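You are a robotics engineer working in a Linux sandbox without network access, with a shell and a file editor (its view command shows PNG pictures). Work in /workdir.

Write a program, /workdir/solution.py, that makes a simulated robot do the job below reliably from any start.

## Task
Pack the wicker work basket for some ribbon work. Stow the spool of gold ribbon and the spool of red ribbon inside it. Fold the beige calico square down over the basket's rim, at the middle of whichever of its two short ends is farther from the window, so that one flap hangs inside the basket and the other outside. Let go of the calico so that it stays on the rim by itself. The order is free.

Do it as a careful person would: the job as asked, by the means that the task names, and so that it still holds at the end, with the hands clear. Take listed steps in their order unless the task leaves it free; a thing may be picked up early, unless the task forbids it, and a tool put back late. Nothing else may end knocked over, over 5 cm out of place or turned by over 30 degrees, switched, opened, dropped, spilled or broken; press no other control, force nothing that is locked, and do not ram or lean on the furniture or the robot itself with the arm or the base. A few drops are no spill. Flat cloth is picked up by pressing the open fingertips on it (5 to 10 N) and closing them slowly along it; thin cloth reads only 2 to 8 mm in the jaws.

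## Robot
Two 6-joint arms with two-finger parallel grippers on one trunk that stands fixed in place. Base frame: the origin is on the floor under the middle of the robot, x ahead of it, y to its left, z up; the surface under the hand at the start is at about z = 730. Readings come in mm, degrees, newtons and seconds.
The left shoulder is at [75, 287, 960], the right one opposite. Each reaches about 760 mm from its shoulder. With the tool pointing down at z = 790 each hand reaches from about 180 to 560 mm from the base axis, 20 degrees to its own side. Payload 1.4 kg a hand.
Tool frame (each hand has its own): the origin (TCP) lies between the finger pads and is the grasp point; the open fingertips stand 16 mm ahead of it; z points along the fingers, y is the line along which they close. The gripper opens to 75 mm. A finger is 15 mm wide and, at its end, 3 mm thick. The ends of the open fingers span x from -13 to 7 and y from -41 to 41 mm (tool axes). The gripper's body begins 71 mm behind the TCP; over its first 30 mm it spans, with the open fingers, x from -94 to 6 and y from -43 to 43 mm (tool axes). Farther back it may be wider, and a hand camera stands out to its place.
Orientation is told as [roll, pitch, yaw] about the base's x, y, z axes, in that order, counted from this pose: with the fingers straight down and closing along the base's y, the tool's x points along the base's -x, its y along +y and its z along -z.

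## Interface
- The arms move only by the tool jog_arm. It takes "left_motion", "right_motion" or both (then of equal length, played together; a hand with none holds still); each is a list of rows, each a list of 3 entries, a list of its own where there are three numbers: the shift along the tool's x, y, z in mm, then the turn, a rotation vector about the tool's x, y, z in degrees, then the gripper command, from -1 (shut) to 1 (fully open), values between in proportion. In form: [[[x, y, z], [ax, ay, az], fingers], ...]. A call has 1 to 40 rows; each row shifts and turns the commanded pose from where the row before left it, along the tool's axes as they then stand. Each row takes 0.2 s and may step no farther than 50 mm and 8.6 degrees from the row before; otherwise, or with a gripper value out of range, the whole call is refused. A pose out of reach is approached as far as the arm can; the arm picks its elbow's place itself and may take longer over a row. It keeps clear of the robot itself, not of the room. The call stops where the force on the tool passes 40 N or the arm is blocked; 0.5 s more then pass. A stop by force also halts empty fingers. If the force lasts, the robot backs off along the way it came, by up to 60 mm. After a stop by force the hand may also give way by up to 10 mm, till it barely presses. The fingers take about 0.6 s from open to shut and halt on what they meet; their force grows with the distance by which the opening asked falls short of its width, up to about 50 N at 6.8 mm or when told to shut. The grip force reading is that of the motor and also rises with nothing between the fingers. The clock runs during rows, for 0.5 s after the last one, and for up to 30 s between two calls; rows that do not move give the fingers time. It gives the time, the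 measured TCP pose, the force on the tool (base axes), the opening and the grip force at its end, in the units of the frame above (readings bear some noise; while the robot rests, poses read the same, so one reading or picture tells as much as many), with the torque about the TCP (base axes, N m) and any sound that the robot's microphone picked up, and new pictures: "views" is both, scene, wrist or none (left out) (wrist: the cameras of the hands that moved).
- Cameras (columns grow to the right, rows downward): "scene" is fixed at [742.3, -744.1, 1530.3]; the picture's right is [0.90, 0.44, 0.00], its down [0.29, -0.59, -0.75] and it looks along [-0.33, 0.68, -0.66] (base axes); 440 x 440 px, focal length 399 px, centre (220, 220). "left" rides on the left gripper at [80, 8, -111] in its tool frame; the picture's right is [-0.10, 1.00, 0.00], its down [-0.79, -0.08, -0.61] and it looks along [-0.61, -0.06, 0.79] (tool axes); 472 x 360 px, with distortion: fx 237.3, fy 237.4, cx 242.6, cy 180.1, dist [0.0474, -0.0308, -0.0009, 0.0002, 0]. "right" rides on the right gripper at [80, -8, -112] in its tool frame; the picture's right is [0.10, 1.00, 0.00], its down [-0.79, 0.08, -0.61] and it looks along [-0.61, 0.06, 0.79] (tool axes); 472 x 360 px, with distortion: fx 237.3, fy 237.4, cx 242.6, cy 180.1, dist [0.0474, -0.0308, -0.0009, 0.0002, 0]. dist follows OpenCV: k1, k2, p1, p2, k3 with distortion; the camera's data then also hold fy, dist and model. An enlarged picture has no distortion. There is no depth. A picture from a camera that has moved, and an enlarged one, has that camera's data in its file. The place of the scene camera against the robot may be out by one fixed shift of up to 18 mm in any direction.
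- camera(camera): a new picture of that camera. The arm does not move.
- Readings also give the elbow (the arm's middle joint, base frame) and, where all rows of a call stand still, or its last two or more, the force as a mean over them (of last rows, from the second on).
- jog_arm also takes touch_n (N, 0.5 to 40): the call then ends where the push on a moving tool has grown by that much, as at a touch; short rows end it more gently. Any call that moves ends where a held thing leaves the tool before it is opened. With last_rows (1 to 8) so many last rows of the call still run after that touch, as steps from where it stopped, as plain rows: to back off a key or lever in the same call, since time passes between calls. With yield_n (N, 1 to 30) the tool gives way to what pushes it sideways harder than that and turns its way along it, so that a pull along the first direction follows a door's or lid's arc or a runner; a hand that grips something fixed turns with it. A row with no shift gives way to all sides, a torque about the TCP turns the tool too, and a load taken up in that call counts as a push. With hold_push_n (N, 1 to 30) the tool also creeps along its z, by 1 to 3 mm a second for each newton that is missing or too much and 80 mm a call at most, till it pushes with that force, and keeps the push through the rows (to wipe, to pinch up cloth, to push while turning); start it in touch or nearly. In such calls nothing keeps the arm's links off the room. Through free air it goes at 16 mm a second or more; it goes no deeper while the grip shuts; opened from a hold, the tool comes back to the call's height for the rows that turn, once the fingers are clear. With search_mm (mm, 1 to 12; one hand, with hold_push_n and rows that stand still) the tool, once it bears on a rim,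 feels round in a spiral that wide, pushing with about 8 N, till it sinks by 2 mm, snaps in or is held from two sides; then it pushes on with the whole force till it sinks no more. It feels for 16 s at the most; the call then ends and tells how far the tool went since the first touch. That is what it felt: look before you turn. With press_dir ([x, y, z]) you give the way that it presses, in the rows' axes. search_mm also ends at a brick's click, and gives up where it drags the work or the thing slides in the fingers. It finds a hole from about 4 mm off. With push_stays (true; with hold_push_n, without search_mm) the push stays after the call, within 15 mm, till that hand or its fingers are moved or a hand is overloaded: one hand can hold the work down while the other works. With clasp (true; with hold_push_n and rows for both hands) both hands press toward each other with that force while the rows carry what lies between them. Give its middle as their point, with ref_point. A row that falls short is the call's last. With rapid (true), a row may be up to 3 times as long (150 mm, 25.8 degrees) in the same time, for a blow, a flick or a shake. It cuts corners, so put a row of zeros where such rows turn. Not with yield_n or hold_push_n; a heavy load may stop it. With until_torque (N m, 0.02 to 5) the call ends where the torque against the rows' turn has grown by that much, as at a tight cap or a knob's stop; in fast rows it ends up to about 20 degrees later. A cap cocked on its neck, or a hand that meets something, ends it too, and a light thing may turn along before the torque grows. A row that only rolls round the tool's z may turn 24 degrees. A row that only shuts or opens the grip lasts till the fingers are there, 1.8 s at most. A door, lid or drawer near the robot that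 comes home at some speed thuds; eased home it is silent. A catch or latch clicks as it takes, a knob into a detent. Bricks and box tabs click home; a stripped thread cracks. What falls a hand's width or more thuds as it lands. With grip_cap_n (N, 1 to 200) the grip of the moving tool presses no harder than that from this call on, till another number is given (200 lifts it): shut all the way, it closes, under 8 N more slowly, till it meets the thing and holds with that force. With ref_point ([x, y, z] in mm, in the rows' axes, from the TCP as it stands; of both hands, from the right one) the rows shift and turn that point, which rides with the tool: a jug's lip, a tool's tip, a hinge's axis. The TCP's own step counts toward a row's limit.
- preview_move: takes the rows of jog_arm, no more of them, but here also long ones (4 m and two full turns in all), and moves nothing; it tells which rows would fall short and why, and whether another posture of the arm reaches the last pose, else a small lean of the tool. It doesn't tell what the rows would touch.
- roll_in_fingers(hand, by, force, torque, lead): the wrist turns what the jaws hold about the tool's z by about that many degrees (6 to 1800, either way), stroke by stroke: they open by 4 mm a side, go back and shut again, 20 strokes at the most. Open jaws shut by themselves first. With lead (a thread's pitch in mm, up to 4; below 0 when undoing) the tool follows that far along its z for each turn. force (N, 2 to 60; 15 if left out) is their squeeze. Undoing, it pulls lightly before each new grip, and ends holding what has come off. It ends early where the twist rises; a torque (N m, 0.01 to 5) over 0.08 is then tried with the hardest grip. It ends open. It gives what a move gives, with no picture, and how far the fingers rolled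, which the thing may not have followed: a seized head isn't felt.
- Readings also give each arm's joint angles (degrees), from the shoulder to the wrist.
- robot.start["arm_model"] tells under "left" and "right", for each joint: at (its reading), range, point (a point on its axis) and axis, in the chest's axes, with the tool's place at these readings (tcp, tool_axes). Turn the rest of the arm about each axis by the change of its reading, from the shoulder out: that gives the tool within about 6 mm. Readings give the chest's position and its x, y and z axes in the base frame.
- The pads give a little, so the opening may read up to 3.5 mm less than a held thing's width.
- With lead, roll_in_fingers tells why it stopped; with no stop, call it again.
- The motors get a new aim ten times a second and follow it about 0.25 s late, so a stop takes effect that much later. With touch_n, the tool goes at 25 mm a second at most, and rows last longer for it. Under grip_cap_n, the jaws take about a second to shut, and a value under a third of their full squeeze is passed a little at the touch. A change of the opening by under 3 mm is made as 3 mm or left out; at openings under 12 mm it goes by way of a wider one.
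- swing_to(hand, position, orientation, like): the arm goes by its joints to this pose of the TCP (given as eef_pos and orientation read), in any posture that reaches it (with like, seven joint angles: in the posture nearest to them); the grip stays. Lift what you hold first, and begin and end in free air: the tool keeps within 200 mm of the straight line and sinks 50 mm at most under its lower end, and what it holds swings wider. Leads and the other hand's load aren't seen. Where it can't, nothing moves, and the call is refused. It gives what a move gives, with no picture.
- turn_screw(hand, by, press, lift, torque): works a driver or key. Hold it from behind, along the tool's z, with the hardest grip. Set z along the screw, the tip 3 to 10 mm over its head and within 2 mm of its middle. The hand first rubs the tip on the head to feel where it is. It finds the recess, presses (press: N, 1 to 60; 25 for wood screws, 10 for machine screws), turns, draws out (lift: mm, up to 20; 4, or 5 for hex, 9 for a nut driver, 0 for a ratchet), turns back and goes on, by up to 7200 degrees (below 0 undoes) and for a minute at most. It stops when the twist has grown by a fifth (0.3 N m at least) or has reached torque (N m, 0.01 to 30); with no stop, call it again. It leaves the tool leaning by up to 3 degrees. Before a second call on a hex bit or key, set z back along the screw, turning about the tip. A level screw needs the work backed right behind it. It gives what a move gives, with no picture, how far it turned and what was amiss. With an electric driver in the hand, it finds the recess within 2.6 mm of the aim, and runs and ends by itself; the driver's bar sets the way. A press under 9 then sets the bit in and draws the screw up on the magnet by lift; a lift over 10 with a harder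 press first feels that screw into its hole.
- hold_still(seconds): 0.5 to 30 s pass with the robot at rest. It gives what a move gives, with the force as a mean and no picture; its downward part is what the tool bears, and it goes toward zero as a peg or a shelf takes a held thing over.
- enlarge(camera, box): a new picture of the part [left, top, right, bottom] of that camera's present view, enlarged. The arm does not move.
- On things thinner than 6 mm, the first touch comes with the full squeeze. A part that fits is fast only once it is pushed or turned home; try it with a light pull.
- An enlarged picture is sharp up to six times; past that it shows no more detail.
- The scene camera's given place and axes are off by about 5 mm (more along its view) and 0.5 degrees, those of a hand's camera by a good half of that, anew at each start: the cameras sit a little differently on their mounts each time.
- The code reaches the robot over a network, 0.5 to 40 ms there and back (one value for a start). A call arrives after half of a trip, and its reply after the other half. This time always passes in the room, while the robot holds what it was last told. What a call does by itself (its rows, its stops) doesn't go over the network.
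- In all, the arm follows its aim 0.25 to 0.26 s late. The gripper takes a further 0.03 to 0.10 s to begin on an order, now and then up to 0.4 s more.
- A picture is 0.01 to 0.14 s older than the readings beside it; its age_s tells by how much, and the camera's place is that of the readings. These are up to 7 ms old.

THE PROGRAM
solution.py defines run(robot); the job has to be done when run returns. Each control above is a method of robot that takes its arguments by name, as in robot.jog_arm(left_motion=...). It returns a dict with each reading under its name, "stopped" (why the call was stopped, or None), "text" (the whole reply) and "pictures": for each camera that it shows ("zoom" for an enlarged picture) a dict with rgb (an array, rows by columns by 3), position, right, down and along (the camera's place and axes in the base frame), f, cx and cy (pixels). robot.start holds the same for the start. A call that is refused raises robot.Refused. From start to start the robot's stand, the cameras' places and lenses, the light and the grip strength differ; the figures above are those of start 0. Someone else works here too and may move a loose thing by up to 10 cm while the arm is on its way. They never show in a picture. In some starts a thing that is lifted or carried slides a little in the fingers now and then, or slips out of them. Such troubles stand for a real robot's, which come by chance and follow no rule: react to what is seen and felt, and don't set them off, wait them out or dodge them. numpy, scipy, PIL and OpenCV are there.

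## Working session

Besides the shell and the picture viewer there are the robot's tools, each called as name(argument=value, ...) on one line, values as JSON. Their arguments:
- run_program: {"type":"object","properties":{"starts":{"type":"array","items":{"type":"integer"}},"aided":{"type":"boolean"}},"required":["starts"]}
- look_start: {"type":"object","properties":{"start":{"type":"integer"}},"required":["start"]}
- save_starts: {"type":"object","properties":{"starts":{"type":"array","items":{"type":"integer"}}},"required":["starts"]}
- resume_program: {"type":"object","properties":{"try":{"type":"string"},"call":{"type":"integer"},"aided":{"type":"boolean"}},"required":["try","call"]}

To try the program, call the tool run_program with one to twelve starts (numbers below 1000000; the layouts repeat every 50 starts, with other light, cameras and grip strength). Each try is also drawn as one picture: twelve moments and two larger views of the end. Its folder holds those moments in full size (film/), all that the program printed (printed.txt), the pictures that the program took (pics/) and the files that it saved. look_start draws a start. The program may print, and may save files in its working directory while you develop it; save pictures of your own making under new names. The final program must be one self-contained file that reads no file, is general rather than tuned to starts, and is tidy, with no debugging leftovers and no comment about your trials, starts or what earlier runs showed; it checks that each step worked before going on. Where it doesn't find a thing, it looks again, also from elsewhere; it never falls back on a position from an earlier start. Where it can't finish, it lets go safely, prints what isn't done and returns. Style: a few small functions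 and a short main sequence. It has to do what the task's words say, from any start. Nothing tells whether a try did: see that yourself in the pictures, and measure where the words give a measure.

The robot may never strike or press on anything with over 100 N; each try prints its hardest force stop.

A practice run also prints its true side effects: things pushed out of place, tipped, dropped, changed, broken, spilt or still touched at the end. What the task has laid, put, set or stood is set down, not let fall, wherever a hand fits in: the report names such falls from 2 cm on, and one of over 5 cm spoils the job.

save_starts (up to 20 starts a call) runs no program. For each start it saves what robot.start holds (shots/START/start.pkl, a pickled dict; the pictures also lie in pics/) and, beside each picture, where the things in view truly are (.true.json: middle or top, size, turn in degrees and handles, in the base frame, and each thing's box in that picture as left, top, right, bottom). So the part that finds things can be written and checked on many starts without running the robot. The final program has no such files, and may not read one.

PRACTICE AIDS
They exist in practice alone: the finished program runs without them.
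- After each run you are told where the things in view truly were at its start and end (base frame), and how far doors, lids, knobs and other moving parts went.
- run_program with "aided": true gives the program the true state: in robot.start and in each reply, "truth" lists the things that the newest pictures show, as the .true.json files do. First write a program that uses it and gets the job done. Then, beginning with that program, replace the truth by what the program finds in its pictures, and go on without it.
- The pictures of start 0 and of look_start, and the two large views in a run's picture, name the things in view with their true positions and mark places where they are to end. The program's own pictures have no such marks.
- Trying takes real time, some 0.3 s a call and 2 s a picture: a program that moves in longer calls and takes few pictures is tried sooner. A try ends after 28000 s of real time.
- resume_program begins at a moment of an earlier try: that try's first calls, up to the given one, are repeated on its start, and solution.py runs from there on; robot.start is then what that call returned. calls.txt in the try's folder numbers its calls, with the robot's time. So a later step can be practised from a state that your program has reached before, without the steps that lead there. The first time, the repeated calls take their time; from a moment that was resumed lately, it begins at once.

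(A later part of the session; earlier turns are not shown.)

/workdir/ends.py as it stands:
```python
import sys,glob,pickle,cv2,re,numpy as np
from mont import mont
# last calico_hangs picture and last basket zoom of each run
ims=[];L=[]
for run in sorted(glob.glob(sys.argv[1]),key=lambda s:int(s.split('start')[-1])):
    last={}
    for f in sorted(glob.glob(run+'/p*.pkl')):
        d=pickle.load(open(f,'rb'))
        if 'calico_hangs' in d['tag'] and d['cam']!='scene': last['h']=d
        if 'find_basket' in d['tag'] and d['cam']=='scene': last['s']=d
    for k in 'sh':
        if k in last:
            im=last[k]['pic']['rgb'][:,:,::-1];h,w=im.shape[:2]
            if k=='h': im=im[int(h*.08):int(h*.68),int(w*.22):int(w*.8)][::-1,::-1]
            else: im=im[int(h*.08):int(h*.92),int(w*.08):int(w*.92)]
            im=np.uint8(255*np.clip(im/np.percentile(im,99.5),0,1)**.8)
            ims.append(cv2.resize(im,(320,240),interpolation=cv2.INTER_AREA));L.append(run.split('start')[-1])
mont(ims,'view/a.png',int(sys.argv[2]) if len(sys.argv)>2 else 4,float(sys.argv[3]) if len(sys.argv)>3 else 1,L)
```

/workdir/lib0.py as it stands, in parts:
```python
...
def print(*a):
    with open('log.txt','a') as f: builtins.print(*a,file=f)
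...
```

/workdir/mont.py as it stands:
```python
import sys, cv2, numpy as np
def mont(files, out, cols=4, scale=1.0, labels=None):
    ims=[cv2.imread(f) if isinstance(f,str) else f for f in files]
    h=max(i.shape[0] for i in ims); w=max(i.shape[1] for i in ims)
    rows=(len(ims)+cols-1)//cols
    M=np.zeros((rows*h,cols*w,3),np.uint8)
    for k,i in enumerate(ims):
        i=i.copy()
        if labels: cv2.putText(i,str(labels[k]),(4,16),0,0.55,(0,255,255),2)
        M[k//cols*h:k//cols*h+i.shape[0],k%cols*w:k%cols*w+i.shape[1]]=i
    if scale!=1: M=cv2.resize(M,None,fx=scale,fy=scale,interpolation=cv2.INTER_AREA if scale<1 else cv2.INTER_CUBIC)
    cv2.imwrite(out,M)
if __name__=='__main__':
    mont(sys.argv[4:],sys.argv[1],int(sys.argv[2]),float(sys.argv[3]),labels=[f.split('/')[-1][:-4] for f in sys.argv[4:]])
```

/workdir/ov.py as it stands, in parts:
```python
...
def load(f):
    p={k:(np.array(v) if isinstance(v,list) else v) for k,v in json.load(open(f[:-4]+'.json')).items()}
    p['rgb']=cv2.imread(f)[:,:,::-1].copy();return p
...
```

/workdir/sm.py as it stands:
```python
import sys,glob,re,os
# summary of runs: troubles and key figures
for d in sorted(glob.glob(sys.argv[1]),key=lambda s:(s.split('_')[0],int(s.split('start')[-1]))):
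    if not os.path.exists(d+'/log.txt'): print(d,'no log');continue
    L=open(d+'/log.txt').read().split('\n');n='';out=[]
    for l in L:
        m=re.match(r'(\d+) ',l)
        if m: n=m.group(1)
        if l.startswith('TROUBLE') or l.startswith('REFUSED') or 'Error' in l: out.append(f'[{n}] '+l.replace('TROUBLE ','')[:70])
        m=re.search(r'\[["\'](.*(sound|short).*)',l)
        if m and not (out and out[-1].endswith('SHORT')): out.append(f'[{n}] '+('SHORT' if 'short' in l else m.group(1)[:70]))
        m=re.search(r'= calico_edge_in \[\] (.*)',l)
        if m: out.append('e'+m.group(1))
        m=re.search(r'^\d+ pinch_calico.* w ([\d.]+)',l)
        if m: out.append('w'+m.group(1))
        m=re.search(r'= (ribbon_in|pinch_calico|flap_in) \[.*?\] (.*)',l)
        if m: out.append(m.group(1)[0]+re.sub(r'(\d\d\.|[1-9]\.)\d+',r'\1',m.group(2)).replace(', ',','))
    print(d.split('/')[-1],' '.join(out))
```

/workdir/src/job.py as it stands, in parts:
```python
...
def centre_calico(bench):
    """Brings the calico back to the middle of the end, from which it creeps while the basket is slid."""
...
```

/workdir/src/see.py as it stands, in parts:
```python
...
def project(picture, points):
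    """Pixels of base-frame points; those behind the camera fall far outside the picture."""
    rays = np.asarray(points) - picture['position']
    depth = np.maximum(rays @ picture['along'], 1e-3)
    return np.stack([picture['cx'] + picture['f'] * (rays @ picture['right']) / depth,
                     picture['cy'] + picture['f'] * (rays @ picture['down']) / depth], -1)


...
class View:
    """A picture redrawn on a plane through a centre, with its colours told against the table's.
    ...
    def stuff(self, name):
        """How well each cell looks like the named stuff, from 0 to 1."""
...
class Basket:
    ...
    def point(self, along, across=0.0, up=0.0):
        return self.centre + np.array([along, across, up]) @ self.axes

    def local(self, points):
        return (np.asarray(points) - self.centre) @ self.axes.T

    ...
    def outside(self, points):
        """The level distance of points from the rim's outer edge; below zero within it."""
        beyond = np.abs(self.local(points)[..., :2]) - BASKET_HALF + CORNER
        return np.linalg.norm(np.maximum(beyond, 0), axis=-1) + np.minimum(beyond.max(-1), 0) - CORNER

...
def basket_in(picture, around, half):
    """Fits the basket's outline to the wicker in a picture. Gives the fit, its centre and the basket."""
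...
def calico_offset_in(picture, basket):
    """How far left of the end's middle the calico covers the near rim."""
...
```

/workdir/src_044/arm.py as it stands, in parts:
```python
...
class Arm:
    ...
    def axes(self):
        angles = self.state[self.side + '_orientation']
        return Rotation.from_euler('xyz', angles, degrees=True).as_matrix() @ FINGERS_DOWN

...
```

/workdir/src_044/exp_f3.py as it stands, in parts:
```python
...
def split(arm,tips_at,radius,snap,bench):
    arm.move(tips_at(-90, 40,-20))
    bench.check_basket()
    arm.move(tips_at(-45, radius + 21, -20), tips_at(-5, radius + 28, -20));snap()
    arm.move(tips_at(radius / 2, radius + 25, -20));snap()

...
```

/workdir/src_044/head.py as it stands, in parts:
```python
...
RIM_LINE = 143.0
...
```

run_program(starts=[72,73,74,75,76,77,78,79,80,81], aided=true)

```text
start 72: the program ran to its end; ended at 259 s after 176 calls; force stops 0; side effects: none; picture: runs/048_start72/film.png
truly, at the start (base frame, mm): ribbon spool middle [606.0, -143.0, 765.0], turned 32.0 degrees; work basket middle [705.0, 110.0, 775.0], turned 0.0 degrees; ribbon spool middle [640.0, -35.0, 765.0], turned -90.0 degrees; calico square middle [410.0, 151.0, 731.0], its own corners [[304.0, 251.0, 731.0], [306.0, 57.0, 732.0], [503.0, 58.0, 733.0], [501.0, 251.0, 732.0]], 100% lying open; woven pouch middle [393.0, -397.0, 747.0]; dotted lining middle [365.0, -528.0, 733.0], its own corners [[267.0, -462.0, 733.0], [368.0, -640.0, 734.0], [453.0, -571.0, 736.0], [373.0, -439.0, 746.0]], 100% lying open; gold strap end middle [370.0, -288.0, 732.0]; gold strap middle [484.0, -302.0, 760.0]; woven pouch middle [465.0, -276.0, 748.0]; flowered ribbon end middle [551.0, -468.0, 734.0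]; flowered ribbon middle [614.0, -483.0, 734.0]
truly, at the end (base frame, mm): ribbon spool middle [734.0, 76.0, 773.0], turned 50.0 degrees; work basket middle [684.0, 107.0, 775.0], turned 0.0 degrees; ribbon spool middle [627.0, 83.0, 773.0], turned -99.0 degrees; calico square middle [546.0, 109.0, 780.0], its own corners [[544.0, 166.0, 731.0], [519.0, 33.0, 731.0], [584.0, 28.0, 749.0], [571.0, 132.0, 746.0]], 27% lying open; dotted lining middle [365.0, -528.0, 733.0], its own corners [[267.0, -462.0, 733.0], [368.0, -640.0, 734.0], [453.0, -571.0, 736.0], [373.0, -439.0, 746.0]], 100% lying open; pressing board middle [425.0, 540.0, 741.0], turned -90.0 degrees; woven pouch middle [393.0, -397.0, 747.0]; sponge middle [-60.0, 740.0, 816.0]; gold strap end middle [370.0, -288.0, 732.0]
done: calico on the rim
done: gold spool in the basket
done: red spool in the basket
done: basket back in its place

start 73: the program ran to its end; ended at 277 s after 199 calls; force stops 0; side effects: none; picture: runs/048_start73/film.png
truly, at the start (base frame, mm): ribbon spool middle [556.0, -93.0, 765.0], turned 32.0 degrees; work basket middle [655.0, 160.0, 775.0], turned 0.0 degrees; ribbon spool middle [590.0, 15.0, 765.0], turned -90.0 degrees; calico square middle [360.0, 201.0, 731.0], its own corners [[254.0, 301.0, 731.0], [256.0, 107.0, 732.0], [453.0, 108.0, 733.0], [451.0, 301.0, 732.0]], 100% lying open; woven pouch middle [343.0, -347.0, 747.0]; dotted lining middle [315.0, -478.0, 733.0], its own corners [[217.0, -412.0, 733.0], [318.0, -590.0, 734.0], [403.0, -521.0, 736.0], [323.0, -389.0, 746.0]], 100% lying open; gold strap end middle [320.0, -238.0, 732.0]; gold strap middle [434.0, -252.0, 760.0]; flowered ribbon end middle [501.0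, -417.0, 734.0]; woven pouch middle [415.0, -226.0, 748.0]; flowered ribbon middle [564.0, -433.0, 734.0]; leather tag middle [555.0, 344.0, 731.0], turned -82.0 degrees; crochet hook middle [510.0, -66.0, 732.0], turned -90.0 degrees; gold ribbon middle [477.0, -108.0, 731.0]
truly, at the end (base frame, mm): ribbon spool middle [700.0, 143.0, 773.0], turned 14.0 degrees; work basket middle [650.0, 160.0, 775.0], turned 7.0 degrees; ribbon spool middle [607.0, 186.0, 774.0], turned -114.0 degrees; calico square middle [512.0, 144.0, 782.0], its own corners [[510.0, 176.0, 730.0], [484.0, 81.0, 732.0], [571.0, 69.0, 764.0], [521.0, 217.0, 739.0]], 29% lying open; dotted lining middle [315.0, -478.0, 733.0], its own corners [[217.0, -412.0, 733.0], [318.0, -590.0, 734.0], [403.0, -521.0, 736.0], [323.0, -389.0, 746.0]], 100% lying open; pressing board middle [375.0, 590.0, 741.0], turned -90.0 degrees; woven pouch middle [343.0, -347.0, 747.0]; sponge middle [-110.0, 790.0, 816.0]; gold strap end middle [321.0, -238.0, 732.0]; flowered ribbon end middle [501.0, -417.0, 734.0]
truly, parts that move: eyelet press ram slides from 0 (shut) to 22 (open) mm: -0 at the start, -0 to -0 on the way, -0 at the end; eyelet press lever turns from 0 (shut) to 40 (open) degrees: -0 at the start, -0 to -0 on the way, -0 at the end
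done: calico on the rim
done: gold spool in the basket
done: red spool in the basket
done: basket back in its place

start 74: the program ran to its end; ended at 231 s after 161 calls; force stops 0; side effects: none; picture: runs/048_start74/film.png
truly, at the start (base frame, mm): ribbon spool middle [606.0, -193.0, 765.0], turned 32.0 degrees; work basket middle [705.0, 60.0, 775.0], turned 0.0 degrees; ribbon spool middle [640.0, -85.0, 765.0], turned -90.0 degrees; calico square middle [410.0, 101.0, 731.0], its own corners [[304.0, 201.0, 731.0], [306.0, 7.0, 732.0], [503.0, 8.0, 733.0], [501.0, 201.0, 732.0]], 100% lying open; woven pouch middle [393.0, -447.0, 747.0]; dotted lining middle [365.0, -578.0, 733.0], its own corners [[267.0, -512.0, 733.0], [368.0, -690.0, 734.0], [453.0, -621.0, 736.0], [373.0, -489.0, 746.0]], 100% lying open; gold strap end middle [370.0, -338.0, 732.0]; gold strap middle [484.0, -352.0, 760.0]; woven pouch middle [465.0, -326.0, 748.0]; flowered ribbon end middle [551.0, -518.0, 734.0]
truly, at the end (base frame, mm): ribbon spool middle [768.0, 48.0, 774.0], turned 51.0 degrees; work basket middle [702.0, 59.0, 775.0], turned 3.0 degrees; ribbon spool middle [643.0, 41.0, 773.0], turned -64.0 degrees; calico square middle [576.0, 70.0, 781.0], its own corners [[541.0, 159.0, 767.0], [558.0, -11.0, 764.0], [587.0, 15.0, 738.0], [615.0, 135.0, 750.0]], 34% lying open; dotted lining middle [365.0, -578.0, 733.0], its own corners [[267.0, -512.0, 733.0], [368.0, -690.0, 734.0], [453.0, -621.0, 736.0], [373.0, -489.0, 746.0]], 100% lying open; sponge middle [-60.0, 690.0, 816.0]; woven pouch middle [393.0, -447.0, 747.0]; pressing board middle [425.0, 490.0, 741.0], turned -90.0 degrees; gold strap end middle [370.0, -338.0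, 732.0]; spray bottle middle [-50.0, 880.0, 935.0], turned -90.0 degrees; gold strap middle [484.0, -352.0, 760.0]; iron heat dial middle [450.0, 840.0, 817.0], turned to 0.0 degrees (shut 0.0, open 270.0); woven pouch middle [465.0, -326.0, 747.0]; flowered ribbon end middle [551.0, -518.0, 734.0]
truly, parts that move: iron heat dial turns from 0 (shut) to 270 (open) degrees: 0 at the start, 0 to 0 on the way, 0 at the end
done: calico on the rim
done: gold spool in the basket
done: red spool in the basket
done: basket back in its place

start 75: the program ran to its end; ended at 245 s after 172 calls; force stops 0; side effects: none; picture: runs/048_start75/film.png
truly, at the start (base frame, mm): ribbon spool middle [556.0, -143.0, 765.0], turned 32.0 degrees; work basket middle [655.0, 110.0, 775.0], turned 0.0 degrees; ribbon spool middle [590.0, -35.0, 765.0], turned -90.0 degrees; calico square middle [360.0, 151.0, 731.0], its own corners [[254.0, 251.0, 731.0], [256.0, 57.0, 732.0], [453.0, 58.0, 733.0], [451.0, 251.0, 732.0]], 100% lying open; woven pouch middle [343.0, -397.0, 747.0]; dotted lining middle [315.0, -528.0, 733.0], its own corners [[217.0, -462.0, 733.0], [318.0, -640.0, 734.0], [403.0, -571.0, 736.0], [323.0, -439.0, 746.0]], 100% lying open; gold strap end middle [320.0, -288.0, 732.0]; gold strap middle [434.0, -302.0, 760.0]; woven pouch middle [415.0, -276.0, 748.0]; flowered ribbon end middle [501.0, -468.0, 734.0]; flowered ribbon middle [564.0, -483.0, 734.0]; leather tag middle [555.0, 294.0, 731.0], turned -82.0 degrees; gold ribbon middle [477.0, -158.0, 731.0]; leather tag middle [607.0, 290.0, 731.0], turned -91.0 degrees
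truly, at the end (base frame, mm): ribbon spool middle [709.0, 80.0, 774.0], turned 43.0 degrees; work basket middle [645.0, 123.0, 775.0], turned 1.0 degrees; ribbon spool middle [596.0, 141.0, 773.0], turned -49.0 degrees; calico square middle [517.0, 120.0, 783.0], its own corners [[502.0, 137.0, 769.0], [495.0, 76.0, 731.0], [553.0, 43.0, 743.0], [539.0, 108.0, 739.0]], 28% lying open; dotted lining middle [315.0, -528.0, 733.0], its own corners [[217.0, -462.0, 733.0], [318.0, -640.0, 734.0], [403.0, -571.0, 736.0], [323.0, -439.0, 746.0]], 100% lying open; woven pouch middle [343.0, -397.0, 747.0]; pressing board middle [375.0, 540.0, 741.0], turned -90.0 degrees; gold strap end middle [320.0, -288.0, 732.0]; gold strap middle [434.0, -302.0, 760.0]; woven pouch middle [415.0, -276.0, 747.0]; flowered ribbon middle [564.0, -483.0, 734.0]
done: calico on the rim
done: gold spool in the basket
done: red spool in the basket
done: basket back in its place

start 76: the program ran to its end; ended at 226 s after 157 calls; force stops 0; side effects: none; picture: runs/048_start76/film.png
truly, at the start (base frame, mm): ribbon spool middle [556.0, -193.0, 765.0], turned 32.0 degrees; work basket middle [655.0, 60.0, 775.0], turned 0.0 degrees; ribbon spool middle [590.0, -85.0, 765.0], turned -90.0 degrees; calico square middle [360.0, 101.0, 731.0], its own corners [[254.0, 201.0, 731.0], [256.0, 7.0, 732.0], [453.0, 8.0, 733.0], [451.0, 201.0, 732.0]], 100% lying open; woven pouch middle [343.0, -447.0, 747.0]; dotted lining middle [315.0, -578.0, 733.0], its own corners [[217.0, -512.0, 733.0], [318.0, -690.0, 734.0], [403.0, -621.0, 736.0], [323.0, -489.0, 746.0]], 100% lying open; gold strap end middle [320.0, -338.0, 732.0]; gold strap middle [434.0,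 -352.0, 760.0]; woven pouch middle [415.0, -326.0, 748.0]; flowered ribbon end middle [501.0, -517.0, 734.0]; leather tag middle [555.0, 244.0, 731.0], turned -82.0 degrees; flowered ribbon middle [564.0, -533.0, 734.0]; leather tag middle [607.0, 240.0, 731.0], turned -91.0 degrees; gold ribbon middle [477.0, -208.0, 731.0]
truly, at the end (base frame, mm): ribbon spool middle [717.0, 19.0, 775.0], turned 65.0 degrees; work basket middle [652.0, 48.0, 775.0], turned -3.0 degrees; ribbon spool middle [608.0, 85.0, 773.0], turned -49.0 degrees; calico square middle [516.0, 50.0, 784.0], its own corners [[511.0, 75.0, 735.0], [494.0, -2.0, 731.0], [552.0, -25.0, 749.0], [533.0, 127.0, 745.0]], 26% lying open; dotted lining middle [315.0, -578.0, 733.0], its own corners [[217.0, -512.0, 733.0], [318.0, -690.0, 734.0], [403.0, -621.0, 736.0], [323.0, -489.0, 746.0]], 100% lying open; woven pouch middle [343.0, -447.0, 747.0]; pressing board middle [375.0, 490.0, 741.0], turned -90.0 degrees; gold strap end middle [321.0, -338.0, 732.0]; sponge middle [-110.0, 690.0, 816.0]; gold strap middle [434.0, -352.0, 760.0]; iron heat dial middle [400.0, 840.0, 817.0], turned to 0.0 degrees (shut 0.0, open 270.0); woven pouch middle [415.0, -326.0, 747.0]; flowered ribbon end middle [501.0, -517.0, 734.0]; iron middle [385.0, 840.0, 814.0], turned 0.0 degrees; heatproof iron rest middle [385.0, 840.0, 734.0], turned -90.0 degrees
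truly, parts that move: iron heat dial turns from 0 (shut) to 270 (open) degrees: 0 at the start, 0 to 0 on the way, 0 at the end; eyelet press lever turns from 0 (shut) to 40 (open) degrees: -0 at the start, -0 to -0 on the way, -0 at the end
done: calico on the rim
done: gold spool in the basket
done: red spool in the basket
done: basket back in its place

start 77: the program ran to its end; ended at 255 s after 180 calls; force stops 0; side effects: none; picture: runs/048_start77/film.png
truly, at the start (base frame, mm): ribbon spool middle [506.0, -93.0, 765.0], turned 32.0 degrees; work basket middle [605.0, 160.0, 775.0], turned 0.0 degrees; ribbon spool middle [540.0, 15.0, 765.0], turned -90.0 degrees; calico square middle [310.0, 201.0, 731.0], its own corners [[204.0, 301.0, 731.0], [206.0, 107.0, 732.0], [403.0, 108.0, 733.0], [401.0, 301.0, 732.0]], 100% lying open; woven pouch middle [293.0, -347.0, 747.0]; dotted lining middle [265.0, -478.0, 733.0], its own corners [[167.0, -412.0, 733.0], [268.0, -590.0, 734.0], [353.0, -521.0, 736.0], [273.0, -389.0, 746.0]], 100% lying open; gold strap middle [384.0, -252.0, 760.0]; flowered ribbon end middle [451.0, -418.0, 734.0]; gold strap end middle [270.0, -238.0, 732.0]; woven pouch middle [365.0, -226.0, 748.0]; flowered ribbon middle [514.0, -433.0, 734.0]; leather tag middle [505.0, 344.0, 731.0], turned -82.0 degrees; crochet hook middle [460.0, -66.0, 732.0], turned -90.0 degrees; leather tag middle [557.0, 340.0, 731.0], turned -91.0 degrees; gold ribbon middle [427.0, -108.0, 731.0]; sparkly teal yarn hank middle [594.0, -276.0, 734.0]
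truly, at the end (base frame, mm): ribbon spool middle [651.0, 160.0, 774.0], turned 66.0 degrees; work basket middle [599.0, 151.0, 775.0], turned -3.0 degrees; ribbon spool middle [530.0, 133.0, 773.0], turned -52.0 degrees; calico square middle [460.0, 179.0, 786.0], its own corners [[443.0, 212.0, 732.0], [415.0, 134.0, 731.0], [468.0, 141.0, 752.0], [478.0, 230.0, 753.0]], 25% lying open; dotted lining middle [265.0, -478.0, 733.0], its own corners [[167.0, -412.0, 733.0], [268.0, -590.0, 734.0], [353.0, -521.0, 736.0], [273.0, -389.0, 746.0]], 100% lying open; pressing board middle [325.0, 590.0, 741.0], turned -90.0 degrees; woven pouch middle [293.0, -347.0, 747.0]; flowered ribbon end middle [451.0, -417.0, 734.0]; gold strap end middle [270.0, -238.0, 732.0]; gold strap middle [384.0, -252.0, 760.0]; binder clip arm middle [534.0, -584.0, 741.0], turned to -0.0 degrees (shut 0.0, open 34.0); flowered ribbon middle [514.0, -433.0, 734.0]; unfinished pouch middle [507.0, -740.0, 742.0]; woven pouch middle [365.0, -226.0, 747.0]
truly, parts that move: eyelet press lever turns from 0 (shut) to 40 (open) degrees: -0 at the start, -0 to -0 on the way, -0 at the end; eyelet press ram slides from 0 (shut) to 22 (open) mm: -0 at the start, -0 to -0 on the way, -0 at the end; binder clip arm turns from 0 (shut) to 34 (open) degrees: -0 at the start, -0 to -0 on the way, -0 at the end
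done: calico on the rim
done: gold spool in the basket
done: red spool in the basket
done: basket back in its place

start 78: the program ran to its end; ended at 234 s after 157 calls; force stops 0; side effects: none; picture: runs/048_start78/film.png
truly, at the start (base frame, mm): ribbon spool middle [606.0, -143.0, 765.0], turned 32.0 degrees; work basket middle [705.0, 110.0, 775.0], turned 0.0 degrees; ribbon spool middle [640.0, -35.0, 765.0], turned -90.0 degrees; calico square middle [410.0, 151.0, 731.0], its own corners [[304.0, 251.0, 731.0], [306.0, 57.0, 732.0], [503.0, 58.0, 733.0], [501.0, 251.0, 732.0]], 100% lying open; woven pouch middle [393.0, -397.0, 747.0]; dotted lining middle [365.0, -528.0, 733.0], its own corners [[267.0, -462.0, 733.0], [368.0, -640.0, 734.0], [453.0, -571.0, 736.0], [373.0, -439.0, 746.0]], 100% lying open; gold strap end middle [370.0, -288.0, 732.0]; gold strap middle [484.0, -302.0, 760.0]; woven pouch middle [465.0, -276.0, 748.0]; flowered ribbon end middle [551.0, -468.0, 734.0]; flowered ribbon middle [614.0, -483.0, 734.0]
truly, at the end (base frame, mm): ribbon spool middle [746.0, 68.0, 774.0], turned 67.0 degrees; work basket middle [695.0, 89.0, 775.0], turned -1.0 degrees; ribbon spool middle [677.0, 120.0, 774.0], turned 5.0 degrees; calico square middle [554.0, 108.0, 783.0], its own corners [[516.0, 185.0, 744.0], [506.0, 63.0, 733.0], [562.0, 62.0, 764.0], [580.0, 172.0, 765.0]], 24% lying open; dotted lining middle [365.0, -528.0, 733.0], its own corners [[267.0, -462.0, 733.0], [368.0, -640.0, 734.0], [453.0, -571.0, 736.0], [373.0, -439.0, 746.0]], 100% lying open; pressing board middle [425.0, 540.0, 741.0], turned -90.0 degrees; woven pouch middle [393.0, -397.0, 747.0]; sponge middle [-60.0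, 740.0, 816.0]; gold strap end middle [370.0, -288.0, 732.0]
done: calico on the rim
done: gold spool in the basket
done: red spool in the basket
done: basket back in its place

start 79: the program ran to its end; ended at 248 s after 178 calls; force stops 0; side effects: none; picture: runs/048_start79/film.png
truly, at the start (base frame, mm): ribbon spool middle [556.0, -93.0, 765.0], turned 32.0 degrees; work basket middle [655.0, 160.0, 775.0], turned 0.0 degrees; ribbon spool middle [590.0, 15.0, 765.0], turned -90.0 degrees; calico square middle [360.0, 201.0, 731.0], its own corners [[254.0, 301.0, 731.0], [256.0, 107.0, 732.0], [453.0, 108.0, 733.0], [451.0, 301.0, 732.0]], 100% lying open; woven pouch middle [343.0, -347.0, 747.0]; dotted lining middle [315.0, -478.0, 733.0], its own corners [[217.0, -412.0, 733.0], [318.0, -590.0, 734.0], [403.0, -521.0, 736.0], [323.0, -389.0, 746.0]], 100% lying open; gold strap end middle [320.0, -238.0, 732.0]; gold strap middle [434.0, -252.0, 760.0]; flowered ribbon end middle [501.0, -418.0, 734.0]; woven pouch middle [415.0, -226.0, 748.0]; flowered ribbon middle [564.0, -433.0, 734.0]; crochet hook middle [510.0, -66.0, 732.0], turned -90.0 degrees; gold ribbon middle [477.0, -108.0, 731.0]; leather tag middle [555.0, 344.0, 731.0], turned -82.0 degrees
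truly, at the end (base frame, mm): ribbon spool middle [695.0, 172.0, 775.0], turned 55.0 degrees; work basket middle [654.0, 155.0, 775.0], turned -1.0 degrees; ribbon spool middle [604.0, 121.0, 773.0], turned -84.0 degrees; calico square middle [514.0, 174.0, 785.0], its own corners [[512.0, 226.0, 731.0], [471.0, 132.0, 732.0], [541.0, 77.0, 761.0], [530.0, 229.0, 753.0]], 27% lying open; dotted lining middle [315.0, -478.0, 733.0], its own corners [[217.0, -412.0, 733.0], [318.0, -590.0, 734.0], [403.0, -521.0, 736.0], [323.0, -389.0, 746.0]], 100% lying open; pressing board middle [375.0, 590.0, 741.0], turned -90.0 degrees; woven pouch middle [343.0, -347.0, 747.0]; gold strap end middle [320.0, -238.0, 732.0]; flowered ribbon end middle [501.0, -418.0, 734.0]
truly, parts that move: eyelet press ram slides from 0 (shut) to 22 (open) mm: -0 at the start, -0 to -0 on the way, -0 at the end; eyelet press lever turns from 0 (shut) to 40 (open) degrees: -0 at the start, -0 to -0 on the way, -0 at the end
done: calico on the rim
done: gold spool in the basket
done: red spool in the basket
done: basket back in its place

start 80: the program ran to its end; ended at 259 s after 174 calls; force stops 0; side effects: none; picture: runs/048_start80/film.png
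truly, at the start (base frame, mm): ribbon spool middle [556.0, -143.0, 765.0], turned 32.0 degrees; work basket middle [655.0, 110.0, 775.0], turned 0.0 degrees; ribbon spool middle [590.0, -35.0, 765.0], turned -90.0 degrees; calico square middle [360.0, 151.0, 731.0], its own corners [[254.0, 251.0, 731.0], [256.0, 57.0, 732.0], [453.0, 58.0, 733.0], [451.0, 251.0, 732.0]], 100% lying open; woven pouch middle [343.0, -397.0, 747.0]; dotted lining middle [315.0, -528.0, 733.0], its own corners [[217.0, -462.0, 733.0], [318.0, -640.0, 734.0], [403.0, -571.0, 736.0], [323.0, -439.0, 746.0]], 100% lying open; gold strap end middle [320.0, -288.0, 732.0]; gold strap middle [434.0, -302.0, 760.0]; woven pouch middle [415.0, -276.0, 748.0]; flowered ribbon end middle [501.0, -468.0, 734.0]; flowered ribbon middle [564.0, -483.0, 734.0]; crochet hook middle [510.0, -116.0, 732.0], turned -90.0 degrees
truly, at the end (base frame, mm): ribbon spool middle [712.0, 94.0, 774.0], turned 58.0 degrees; work basket middle [647.0, 110.0, 775.0], turned 3.0 degrees; ribbon spool middle [576.0, 141.0, 773.0], turned -52.0 degrees; calico square middle [512.0, 86.0, 782.0], its own corners [[491.0, 186.0, 743.0], [502.0, 18.0, 731.0], [586.0, 26.0, 784.0], [541.0, 170.0, 741.0]], 31% lying open; dotted lining middle [315.0, -528.0, 733.0], its own corners [[217.0, -462.0, 733.0], [318.0, -640.0, 734.0], [403.0, -571.0, 736.0], [323.0, -439.0, 746.0]], 100% lying open; pressing board middle [375.0, 540.0, 741.0], turned -90.0 degrees; woven pouch middle [343.0, -397.0, 747.0]; gold strap end middle [320.0, -288.0, 732.0]; sponge middle [-110.0, 740.0, 816.0]; flowered ribbon end middle [501.0, -468.0, 734.0]; gold strap middle [434.0, -302.0, 760.0]; iron heat dial middle [400.0, 890.0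, 817.0], turned to 0.0 degrees (shut 0.0, open 270.0); woven pouch middle [415.0, -276.0, 747.0]
truly, parts that move: iron heat dial turns from 0 (shut) to 270 (open) degrees: 0 at the start, 0 to 0 on the way, 0 at the end
done: calico on the rim
done: gold spool in the basket
done: red spool in the basket
done: basket back in its place

start 81: the program ran to its end; ended at 260 s after 179 calls; force stops 0; side effects: none; picture: runs/048_start81/film.png
truly, at the start (base frame, mm): ribbon spool middle [556.0, -193.0, 765.0], turned 32.0 degrees; work basket middle [655.0, 60.0, 775.0], turned 0.0 degrees; ribbon spool middle [590.0, -85.0, 765.0], turned -90.0 degrees; calico square middle [360.0, 101.0, 731.0], its own corners [[254.0, 201.0, 731.0], [256.0, 7.0, 732.0], [453.0, 8.0, 733.0], [451.0, 201.0, 732.0]], 100% lying open; woven pouch middle [343.0, -447.0, 747.0]; dotted lining middle [315.0, -578.0, 733.0], its own corners [[217.0, -512.0, 733.0], [318.0, -690.0, 734.0], [403.0, -621.0, 736.0], [323.0, -489.0, 746.0]], 100% lying open; gold strap end middle [320.0, -338.0, 732.0]; gold strap middle [434.0, -352.0, 760.0]; woven pouch middle [415.0, -326.0, 748.0]; flowered ribbon end middle [501.0, -518.0, 734.0]; flowered ribbon middle [564.0, -533.0, 734.0]; gold ribbon middle [477.0, -208.0, 731.0]; leather tag middle [555.0, 244.0, 731.0], turned -82.0 degrees; crochet hook middle [510.0, -166.0, 732.0], turned -90.0 degrees
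truly, at the end (base frame, mm): ribbon spool middle [719.0, 41.0, 775.0], turned 62.0 degrees; work basket middle [646.0, 62.0, 775.0], turned 0.0 degrees; ribbon spool middle [592.0, 102.0, 773.0], turned -80.0 degrees; calico square middle [508.0, 33.0, 786.0], its own corners [[504.0, 61.0, 733.0], [487.0, -31.0, 732.0], [517.0, 14.0, 747.0], [517.0, 109.0, 745.0]], 25% lying open; dotted lining middle [315.0, -578.0, 733.0], its own corners [[217.0, -512.0, 733.0], [318.0, -690.0, 734.0], [403.0, -621.0, 736.0], [323.0, -489.0, 746.0]], 100% lying open; woven pouch middle [343.0, -447.0, 747.0]; pressing board middle [375.0, 490.0, 741.0], turned -90.0 degrees; gold strap end middle [320.0, -338.0, 732.0]; gold strap middle [434.0, -352.0, 760.0]; woven pouch middle [415.0, -326.0, 747.0]; flowered ribbon end middle [501.0, -518.0, 734.0]
truly, parts that move: eyelet press lever turns from 0 (shut) to 40 (open) degrees: -0 at the start, -0 to -0 on the way, -0 at the end; iron heat dial turns from 0 (shut) to 270 (open) degrees: 0 at the start, 0 to 0 on the way, 0 at the end
done: calico on the rim
done: gold spool in the basket
done: red spool in the basket
done: basket back in its place
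```

```bash
cd /workdir; python3 sm.py 'runs/048_*' | cut -c1-260; cat > fin.py <<'E'
import sys,glob,pickle,re,numpy as np
# measured offsets against the truth, and the final state
for d in sorted(sum([glob.glob(a) for a in sys.argv[1:]],[]),key=lambda s:int(s.split('start')[-1])):
    log=open(d+'/log.txt').read();out=[]
    for m in re.finditer(r'pic (\d+) scene scene<centre_calico.*\n.*= calico_offset_in \[\] (\S+)',log):
        t={o['name']:o for o in pickle.load(open(f'{d}/p{int(m[1]):03d}.pkl','rb'))['truth']}
        tb=t['work basket'];c=np.array(t['calico square']['centre'])-tb['centre'];y=np.radians(tb['yaw'])
        out.append(f"m {m[2][:5]} true {-c[0]*np.sin(y)+c[1]*np.cos(y):.0f} in {c[0]*np.cos(y)+c[1]*np.sin(y)+143:.0f}")
    print(d[5:],' | '.join(out))
E
python3 fin.py 'runs/048_*'; python3 ends.py 'runs/048_*' 4 1.0
```

```text
048_start72 e43 w6.5 e54 p164 f102. r[0.795,-2.] r[0.901,2.] [116] stopped in row 8 (right hand): the held thing left the tool; the comma r[0.939,-2.] f102.
048_start73 e51 e45 w1.9 e46 p156 f102. r[0.753,-6.] [97] stopped in row 5 (left hand): the held thing left the tool; the comman r[0.998,8.] [126] the jaws did not take the spool r[0.876,-4.] f96.
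048_start74 e57 e46 w1.9 e48 p158 f54. r[0.832,0.0] r[0.901,0.0] f54.
048_start75 e30 e44 w1.6 e36 p146 f146. r[0.836,0.0] r[0.923,0.0] f120.
048_start76 e48 w1.8 e44 p154 f100. r[0.832,-4.] r[0.916,-4.] f92.
048_start77 e43 w0.0 e61 [34] the pinch took no cloth f42. e46 w1.5 e47 p157 f114. r[0.778,-4.] r[0.928,-2.] f92.
048_start78 e38 e44 w6.5 e48 p158 f132. r[0.83,-2.] r[0.908,-2.] f104.
048_start79 e43 w1.7 e34 p144 f116. r[0.769,-4.] r[0.921,-6.] f82.
048_start80 e47 w1.6 e48 p158 f102. r[0.796,-4.] [84] stopped in row 7 (right hand): the held thing left the tool; the comma r[0.793,-6.] r[0.898,0.0] f114.
048_start81 e48 w4.8 e42 p152 f104. r[0.842,-2.] [107] the hand has met something r[0.953,-2.] f100.
048_start72 m -6.99 true 2 in 5
048_start73 m -39.4 true -31 in 9 | m -12.9 true 1 in 4
048_start74 m 14.96 true 18 in 18
048_start75 m -20.0 true -18 in 17 | m 0.0 true -1 in 15
048_start76 m -18.2 true -5 in 7
048_start77 m -25.7 true -2 in 3 | m 11.96 true 21 in 3
048_start78 m -11.0 true 17 in 2
048_start79 m -23.7 true -3 in 5 | m -4.89 true 17 in 3
048_start80 m -16.5 true -17 in 7
048_start81 m 24.45 true 3 in 5 | m 10.0 true -29 in 5
```

View /workdir/view/a.png

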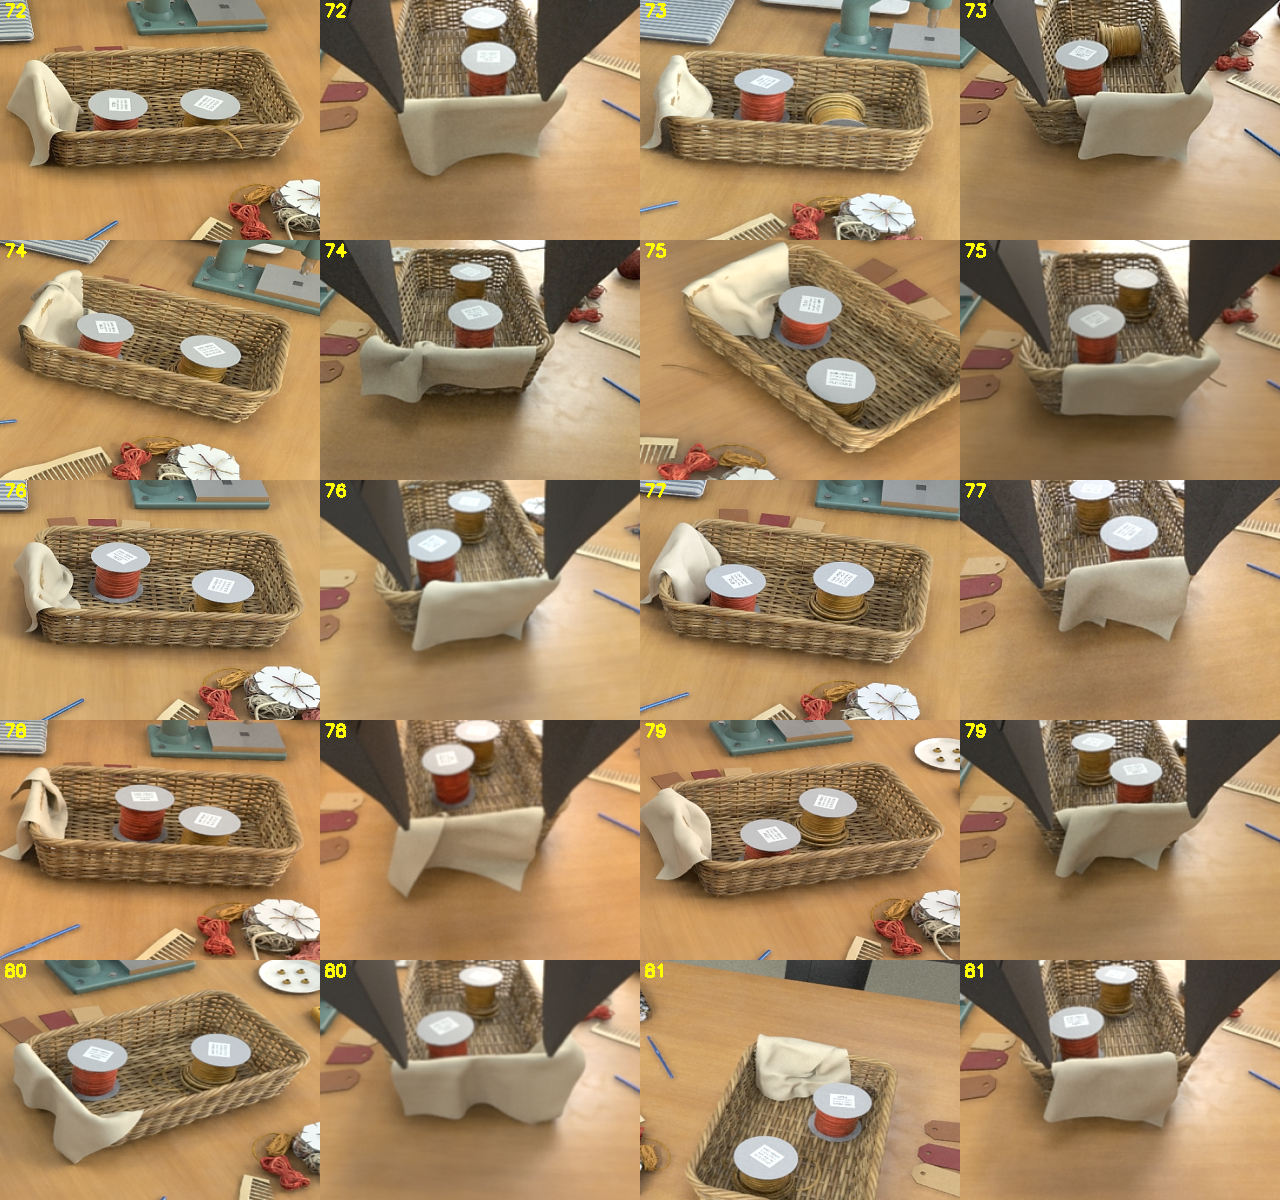

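```bash
cd /workdir && cat > off9.py <<'E'
import sys,glob,pickle,re,numpy as np
exec(open('src/head.py').read()+open('src/arm.py').read()+open('src/see.py').read())
from mont import mont
ims=[];L=[]
for d in sorted(sum([glob.glob(a) for a in sys.argv[1:]],[])):
    log=open(d+'/log.txt').read()
    for m in re.finditer(r'pic (\d+) scene scene<centre_calico',log):
        k=int(m[1]);p=pickle.load(open(f'{d}/p{k:03d}.pkl','rb'));s=pickle.load(open(f'{d}/p{k-1:03d}.pkl','rb'))
        t={o['name']:o for o in p['truth']};tb=t['work basket'];c=np.array(t['calico square']['centre'])-tb['centre'];y=np.radians(tb['yaw']);side=-c[0]*np.sin(y)+c[1]*np.cos(y)
        b=basket_in(s['pic'],tb['centre'],260)[2];pic=p['pic']
        view=View(pic,b.point(-RIM_LINE),150,axes=(-b.axes[1],-b.axes[0]))
        on=(np.abs(b.outside(view.points)+7)<7)&(b.local(view.points)[...,0]<-95)
        rgb=cv2.remap(pic['rgb'],np.float32(project(pic,view.points)),None,cv2.INTER_LINEAR)[:,:,::-1]
        ims+=[np.uint8(255*np.clip(rgb/np.percentile(rgb,99),0,1))[20:115],np.uint8(255*np.dstack([on*.7,view.stuff('wicker')*.5,view.stuff('cloth')]))[20:115]]
        L+=[d.split('start')[1]+f' {side:.0f}',f'{calico_offset_in(pic,b):.0f}']
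mont(ims,'view/a.png',6,1.4,L)
E
python3 off9.py 'runs/048_*'; grep -n "" runs/048_start73/log.txt | sed -n '95,175p' | cut -c1-200 | grep -v "pic .* scene" | cut -d: -f2-
```

```text
61 move<arrive<slide_basket<bring_basket l t 83.4 n 6 [504.6, 154.2, 862.0] [-0.5, 0.0, -88.1] F [-7.9, 2.8, -0.5] w 63.9 0.1 q [23, 54, 0, 51, 74, 89, -65]  
      = bare 0.013
63 move<arrive<slide_basket<bring_basket l t 85.2 n 6 [514.4, 149.6, 811.7] [0.8, -0.2, -88.0] F [-0.4, 0.8, 1.6] w 63.9 0.1 q [23, 58, 0, 56, 64, 90, -64]  
64 move<arrive<slide_basket<bring_basket l t 86.0 n 1 [506.7, 153.5, 802.4] [-0.4, 0.4, -87.9] F [8.5, -3.9, -0.7] w 63.9 0.0 q [23, 58, 0, 58, 63, 90, -64]  
65 move<arrive<slide_basket<bring_basket l t 86.7 n 1 [504.9, 152.9, 804.0] [-0.9, 0.4, -88.0] F [7.3, -2.7, -2.2] w 63.9 0.1 q [23, 58, 0, 58, 64, 89, -64]  
66 move<arrive<slide_basket<bring_basket l t 87.5 n 1 [507.2, 153.2, 804.1] [-0.5, 0.2, -87.7] F [1.2, 0.2, -1.9] w 63.9 0.1 q [23, 58, 0, 58, 64, 89, -64]  
67 fingers<slide_basket<bring_basket<stow_spool l t 92.2 n 3 [515.8, 151.2, 809.6] [1.7, -0.2, -88.5] F [3.0, -2.5, -0.7] w 11.2 16.0 q [23, 57, 0, 58, 62, 90, -65]  
68 move<arrive<slide_basket<bring_basket l t 96.3 n 18 [382.3, 176.6, 814.9] [2.5, -0.6, -88.3] F [2.4, -1.4, 0.4] w 10.7 23.8 q [27, 27, 0, 109, 40, 90, -60]  
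69 move<arrive<slide_basket<bring_basket l t 97.3 n 2 [378.3, 177.2, 813.9] [2.5, -0.4, -88.5] F [5.9, -1.2, 0.8] w 10.5 24.0 q [28, 27, 0, 110, 40, 90, -60]  
70 move<arrive<slide_basket<bring_basket l t 98.2 n 2 [375.5, 178.5, 812.8] [2.1, -0.2, -88.5] F [4.6, -1.5, 3.5] w 10.7 24.6 q [28, 27, 0, 110, 40, 90, -60]  
71 move<arrive<slide_basket<bring_basket l t 99.2 n 2 [371.9, 179.1, 812.1] [1.0, 0.1, -88.4] F [-0.7, 0.8, 3.9] w 10.9 26.0 q [28, 27, 0, 110, 41, 90, -60]  
72 move<slide_basket<bring_basket<stow_spool l t 100.4 n 1 [372.9, 179.9, 811.5] [-0.9, 0.7, -88.2] F [-2.6, 1.0, 5.9] w 11.6 24.1 q [27, 29, 0, 107, 44, 90, -60]  
73 fingers<slide_basket<bring_basket<stow_spool l t 101.8 n 2 [351.3, 183.2, 800.2] [-6.9, 1.3, -87.6] F [-0.6, -0.3, 1.5] w 63.6 0.2 q [27, 31, 0, 108, 47, 87, -60]  
74 move<slide_basket<bring_basket<stow_spool l t 103.3 n 5 [353.6, 185.8, 860.8] [-8.8, 2.2, -87.1] F [-1.3, -1.4, -2.7] w 63.6 0.0 q [26, 27, 0, 99, 61, 87, -60]  
75 move<park<slide_basket<bring_basket l t 104.7 n 4 [354.3, 185.1, 928.9] [-8.9, 2.1, -87.1] F [-1.5, 0.0, -2.2] w 63.6 0.0 q [26, 23, 0, 89, 76, 87, -60]  
76 move<travel<park<slide_basket l t 108.0 n 14 [189.1, 544.6, 999.1] [-1.3, 0.0, 19.8] F [1.7, -0.8, 0.0] w 74.6 0.0 q [-57, 9, 0, 90, 81, 88, -37]  
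      = basket_in [] [0.611, [511.1, 208.2, 820.0], (511, 208, 'yaw', -0.6)]
      = basket_in [] [0.787, [511.8, 208.0, 820.0], (511, 208, 'yaw', 1.0)]
      = place_for_packing ['gold'] (511, 208, 'yaw', 1.0)
79 move<travel<sight_spool<pick_spool l t 116.3 n 18 [493.8, -35.5, 901.9] [0.1, -37.9, -38.3] F [-6.9, 5.8, -0.7] w 74.6 0.1 q [37, 39, 0, 74, 27, 89, 0]  
80 move<sight_spool<pick_spool<g l t 117.6 n 4 [520.8, -64.2, 861.3] [0.4, -38.0, -38.6] F [-8.9, 8.2, 0.2] w 74.6 0.0 q [38, 51, 0, 63, 27, 90, 0]  
81    pic 33 left picture<sight_spool<pick_spool<g<stow_spool
      = spool_in ['gold'] [0.567, [552.0, -84.0, 765.0], [0.0, 0.0, 1.0]]
      = flange_in [] [0.689, [558.7, -91.6, 795.1]]
82 move<sight_spool<pick_spool<g l t 118.7 n 1 [524.0, -65.0, 858.8] [-0.1, -38.4, -38.5] F [1.9, -2.4, 1.9] w 74.6 0.1 q [38, 51, 0, 62, 26, 89, 0]  
83    pic 34 left picture<sight_spool<pick_spool<g<stow_spool
      = spool_in ['gold'] [0.564, [552.7, -83.6, 765.0], [0.0, 0.0, 1.0]]
      = flange_in [] [0.682, [560.0, -89.5, 795.6]]
84 move<arrive<pick_spool<g l t 121.2 n 9 [524.4, -66.6, 784.2] [0.1, -41.8, -38.4] F [-3.7, 3.1, 2.4] w 74.6 0.0 q [38, 56, 0, 74, 7, 90, 0]  
85 move<arrive<pick_spool<g l t 122.0 n 1 [524.4, -64.1, 781.0] [0.0, -42.0, -38.1] F [5.5, -4.8, -1.4] w 74.6 0.1 q [38, 56, 0, 75, 6, 90, 0]  
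86 move<arrive<pick_spool<g l t 122.7 n 1 [526.0, -61.0, 780.4] [0.0, -42.0, -37.8] F [4.5, -4.2, -0.4] w 74.6 0.0 q [37, 56, 0, 75, 6, 90, 0]  
87 move<arrive<pick_spool<g l t 123.5 n 1 [523.8, -60.0, 779.4] [0.0, -41.4, -37.8] F [3.8, -3.3, -3.2] w 74.6 0.1 q [37, 56, 0, 75, 6, 90, 0]  
88    pic 35 left picture<pick_spool<g<stow_spool<attempt
      = ribbon_in ['gold'] [0.753, -6.0]
89 move<arrive<pick_spool<g l t 125.2 n 6 [560.0, -88.8, 802.1] [0.0, -43.2, -37.8] F [-7.1, 5.5, 1.1] w 74.6 0.1 q [37, 64, 0, 54, 17, 90, 0]  
90 move<arrive<pick_spool<g l t 126.4 n 3 [558.8, -87.4, 786.4] [0.0, -42.0, -37.8] F [-9.5, 6.1, 1.9] w 74.6 0.1 q [37, 66, 0, 54, 17, 90, 0]  
91 fingers<pick_spool<g<stow_spool l t 128.5 n 5 [559.2, -88.0, 786.0] [0.0, -42.0, -37.9] F [-5.5, 4.5, 1.4] w 67.2 15.3 q [37, 66, 0, 53, 17, 90, 0]  
92 move<pick_spool<g<stow_spool l t 130.9 n 9 [536.6, -70.1, 884.0] [0.0, -39.3, -37.9] F [8.5, -6.2, -2.0] w 67.5 12.4 q [37, 54, 0, 53, 32, 89, 0]  
      = pick_spool ['gold'] [('left', -38, 42, 0, True), [6.0, 4.5, -4.4]]
      = bare 0.011
94 move<arrive<place_spool<stow_spool l t 135.1 n 18 [549.9, 237.1, 909.7] [-1.1, -30.1, -6.6] F [2.2, -0.3, -2.1] w 67.5 12.1 q [7, 32, 0, 80, 36, 89, 0]  
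95 move<place_spool<stow_spool<attempt l t 141.9 n 28 [553.8, 241.4, 927.1] [-0.2, -31.6, -7.6] F [0.2, -0.4, 0.8] w 66.1 15.4 q [6, 31, 0, 78, 37, 89, 0]  
      = bare 0.015
97 move<arrive<place_spool<stow_spool l t 144.2 n 9 [559.5, 240.8, 889.6] [-0.1, -31.9, -7.6] F [5.5, -0.7, 0.3] w 42.3 0.0 q [6, 34, 0, 83, 30, 89, 0] stopped in row 5 (left hand): the held thing
TROUBLE stopped in row 5 (left hand): the held thing left the tool; the commanded pose is now the measured one
98 fingers<withdraw<attempt l t 145.3 n 2 [559.5, 240.8, 889.4] [-0.1, -31.8, -7.6] F [-0.5, -0.1, 0.4] w 75.0 0.1 q [6, 34, 0, 83, 30, 89, 0]  
99 move<park<withdraw<attempt l t 146.5 n 3 [557.4, 240.7, 920.2] [-0.1, -30.8, -7.6] F [-2.0, 0.4, -1.9] w 75.0 0.1 q [6, 33, 0, 77, 38, 89, 0]  
100 move<travel<park<withdraw l t 149.6 n 13 [195.4, 546.2, 999.5] [-0.8, -1.3, 20.0] F [-1.8, -2.3, -2.2] w 75.0 0.1 q [-56, 9, 0, 90, 80, 88, -36]  
      = spool_in ['gold'] [0.395, [559.3, 196.5, 765.0], [-0.2, 1.0, 0.0]]
      = spool_in ['gold'] [0.416, [557.3, 200.5, 765.0], [-0.2, 1.0, 0.0]]
103 move<travel<overview<search l t 152.6 n 10 [384.4, 256.8, 1018.6] [0.0, -18.4, -7.8] F [-5.8, 2.2, -4.4] w 75.0 0.1 q [7, 5, 0, 90, 66, 89, 0]  
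104    pic 40 left picture<overview<search<find_spool<stow_spool
      = spool_in ['gold'] [0.474, [523.3, 176.5, 765.0], [-1.0, 0.2, 0.0]]
105 move<travel<overview<search l t 153.7 n 2 [380.4, 215.2, 1021.8] [0.0, -18.7, -15.0] F [-4.7, 1.8, -2.7] w 75.0 0.0 q [14, 5, 0, 88, 66, 90, 0]  
106    pic 41 left picture<overview<search<find_spool<stow_spool
      = spool_in ['gold'] [0.504, [523.3, 180.5, 765.0], [-1.0, 0.2, 0.0]]
107 move<travel<park<search l t 156.9 n 12 [190.0, 541.8, 1002.2] [0.1, -0.8, 20.5] F [-3.1, -4.7, -2.3] w 75.0 0.0 q [-56, 7, 0, 91, 80, 89, -36]  
      = basket_in [] [0.457, [510.1, 209.3, 820.0], (510, 209, 'yaw', -0.7)]
      = basket_in [] [0.768, [512.2, 207.9, 820.0], (512, 207, 'yaw', 0.5)]
      = spool_in ['red'] [0.838, [586.0, 14.0, 765.0], [0.0, 0.0, 1.0]]
      = spool_in ['red'] [0.851, [586.0, 14.0, 765.0], [0.0, 0.0, 1.0]]
      = basket_in [] [0.45, [510.4, 209.8, 820.0], (510, 209, 'yaw', -1.1)]
      = basket_in [] [0.767, [511.5, 207.7, 820.0], (511, 207, 'yaw', 1.0)]
      = place_for_packing ['red'] (511, 207, 'yaw', 1.0)
114 move<travel<sight_spool<pick_spool l t 162.8 n 16 [514.3, 44.8, 909.6] [-0.6, -33.5, -18.7] F [1.5, -1.1, 0.5] w 75.0 0.1 q [30, 36, 0, 75, 34, 95, 9]  
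115 move<sight_spool<pick_spool<g l t 164.2 n 4 [545.9, 26.4, 860.9] [-0.2, -33.6, -18.4] F [-2.6, 1.7, -0.7] w 75.0 0.1 q [30, 47, 0, 67, 31, 96, 10]  
116    pic 48 left picture<sight_spool<pick_spool<g<stow_spool
      = spool_in ['red'] [0.682, [588.0, 18.0, 765.0], [0.0, 0.0, 1.0]]
```

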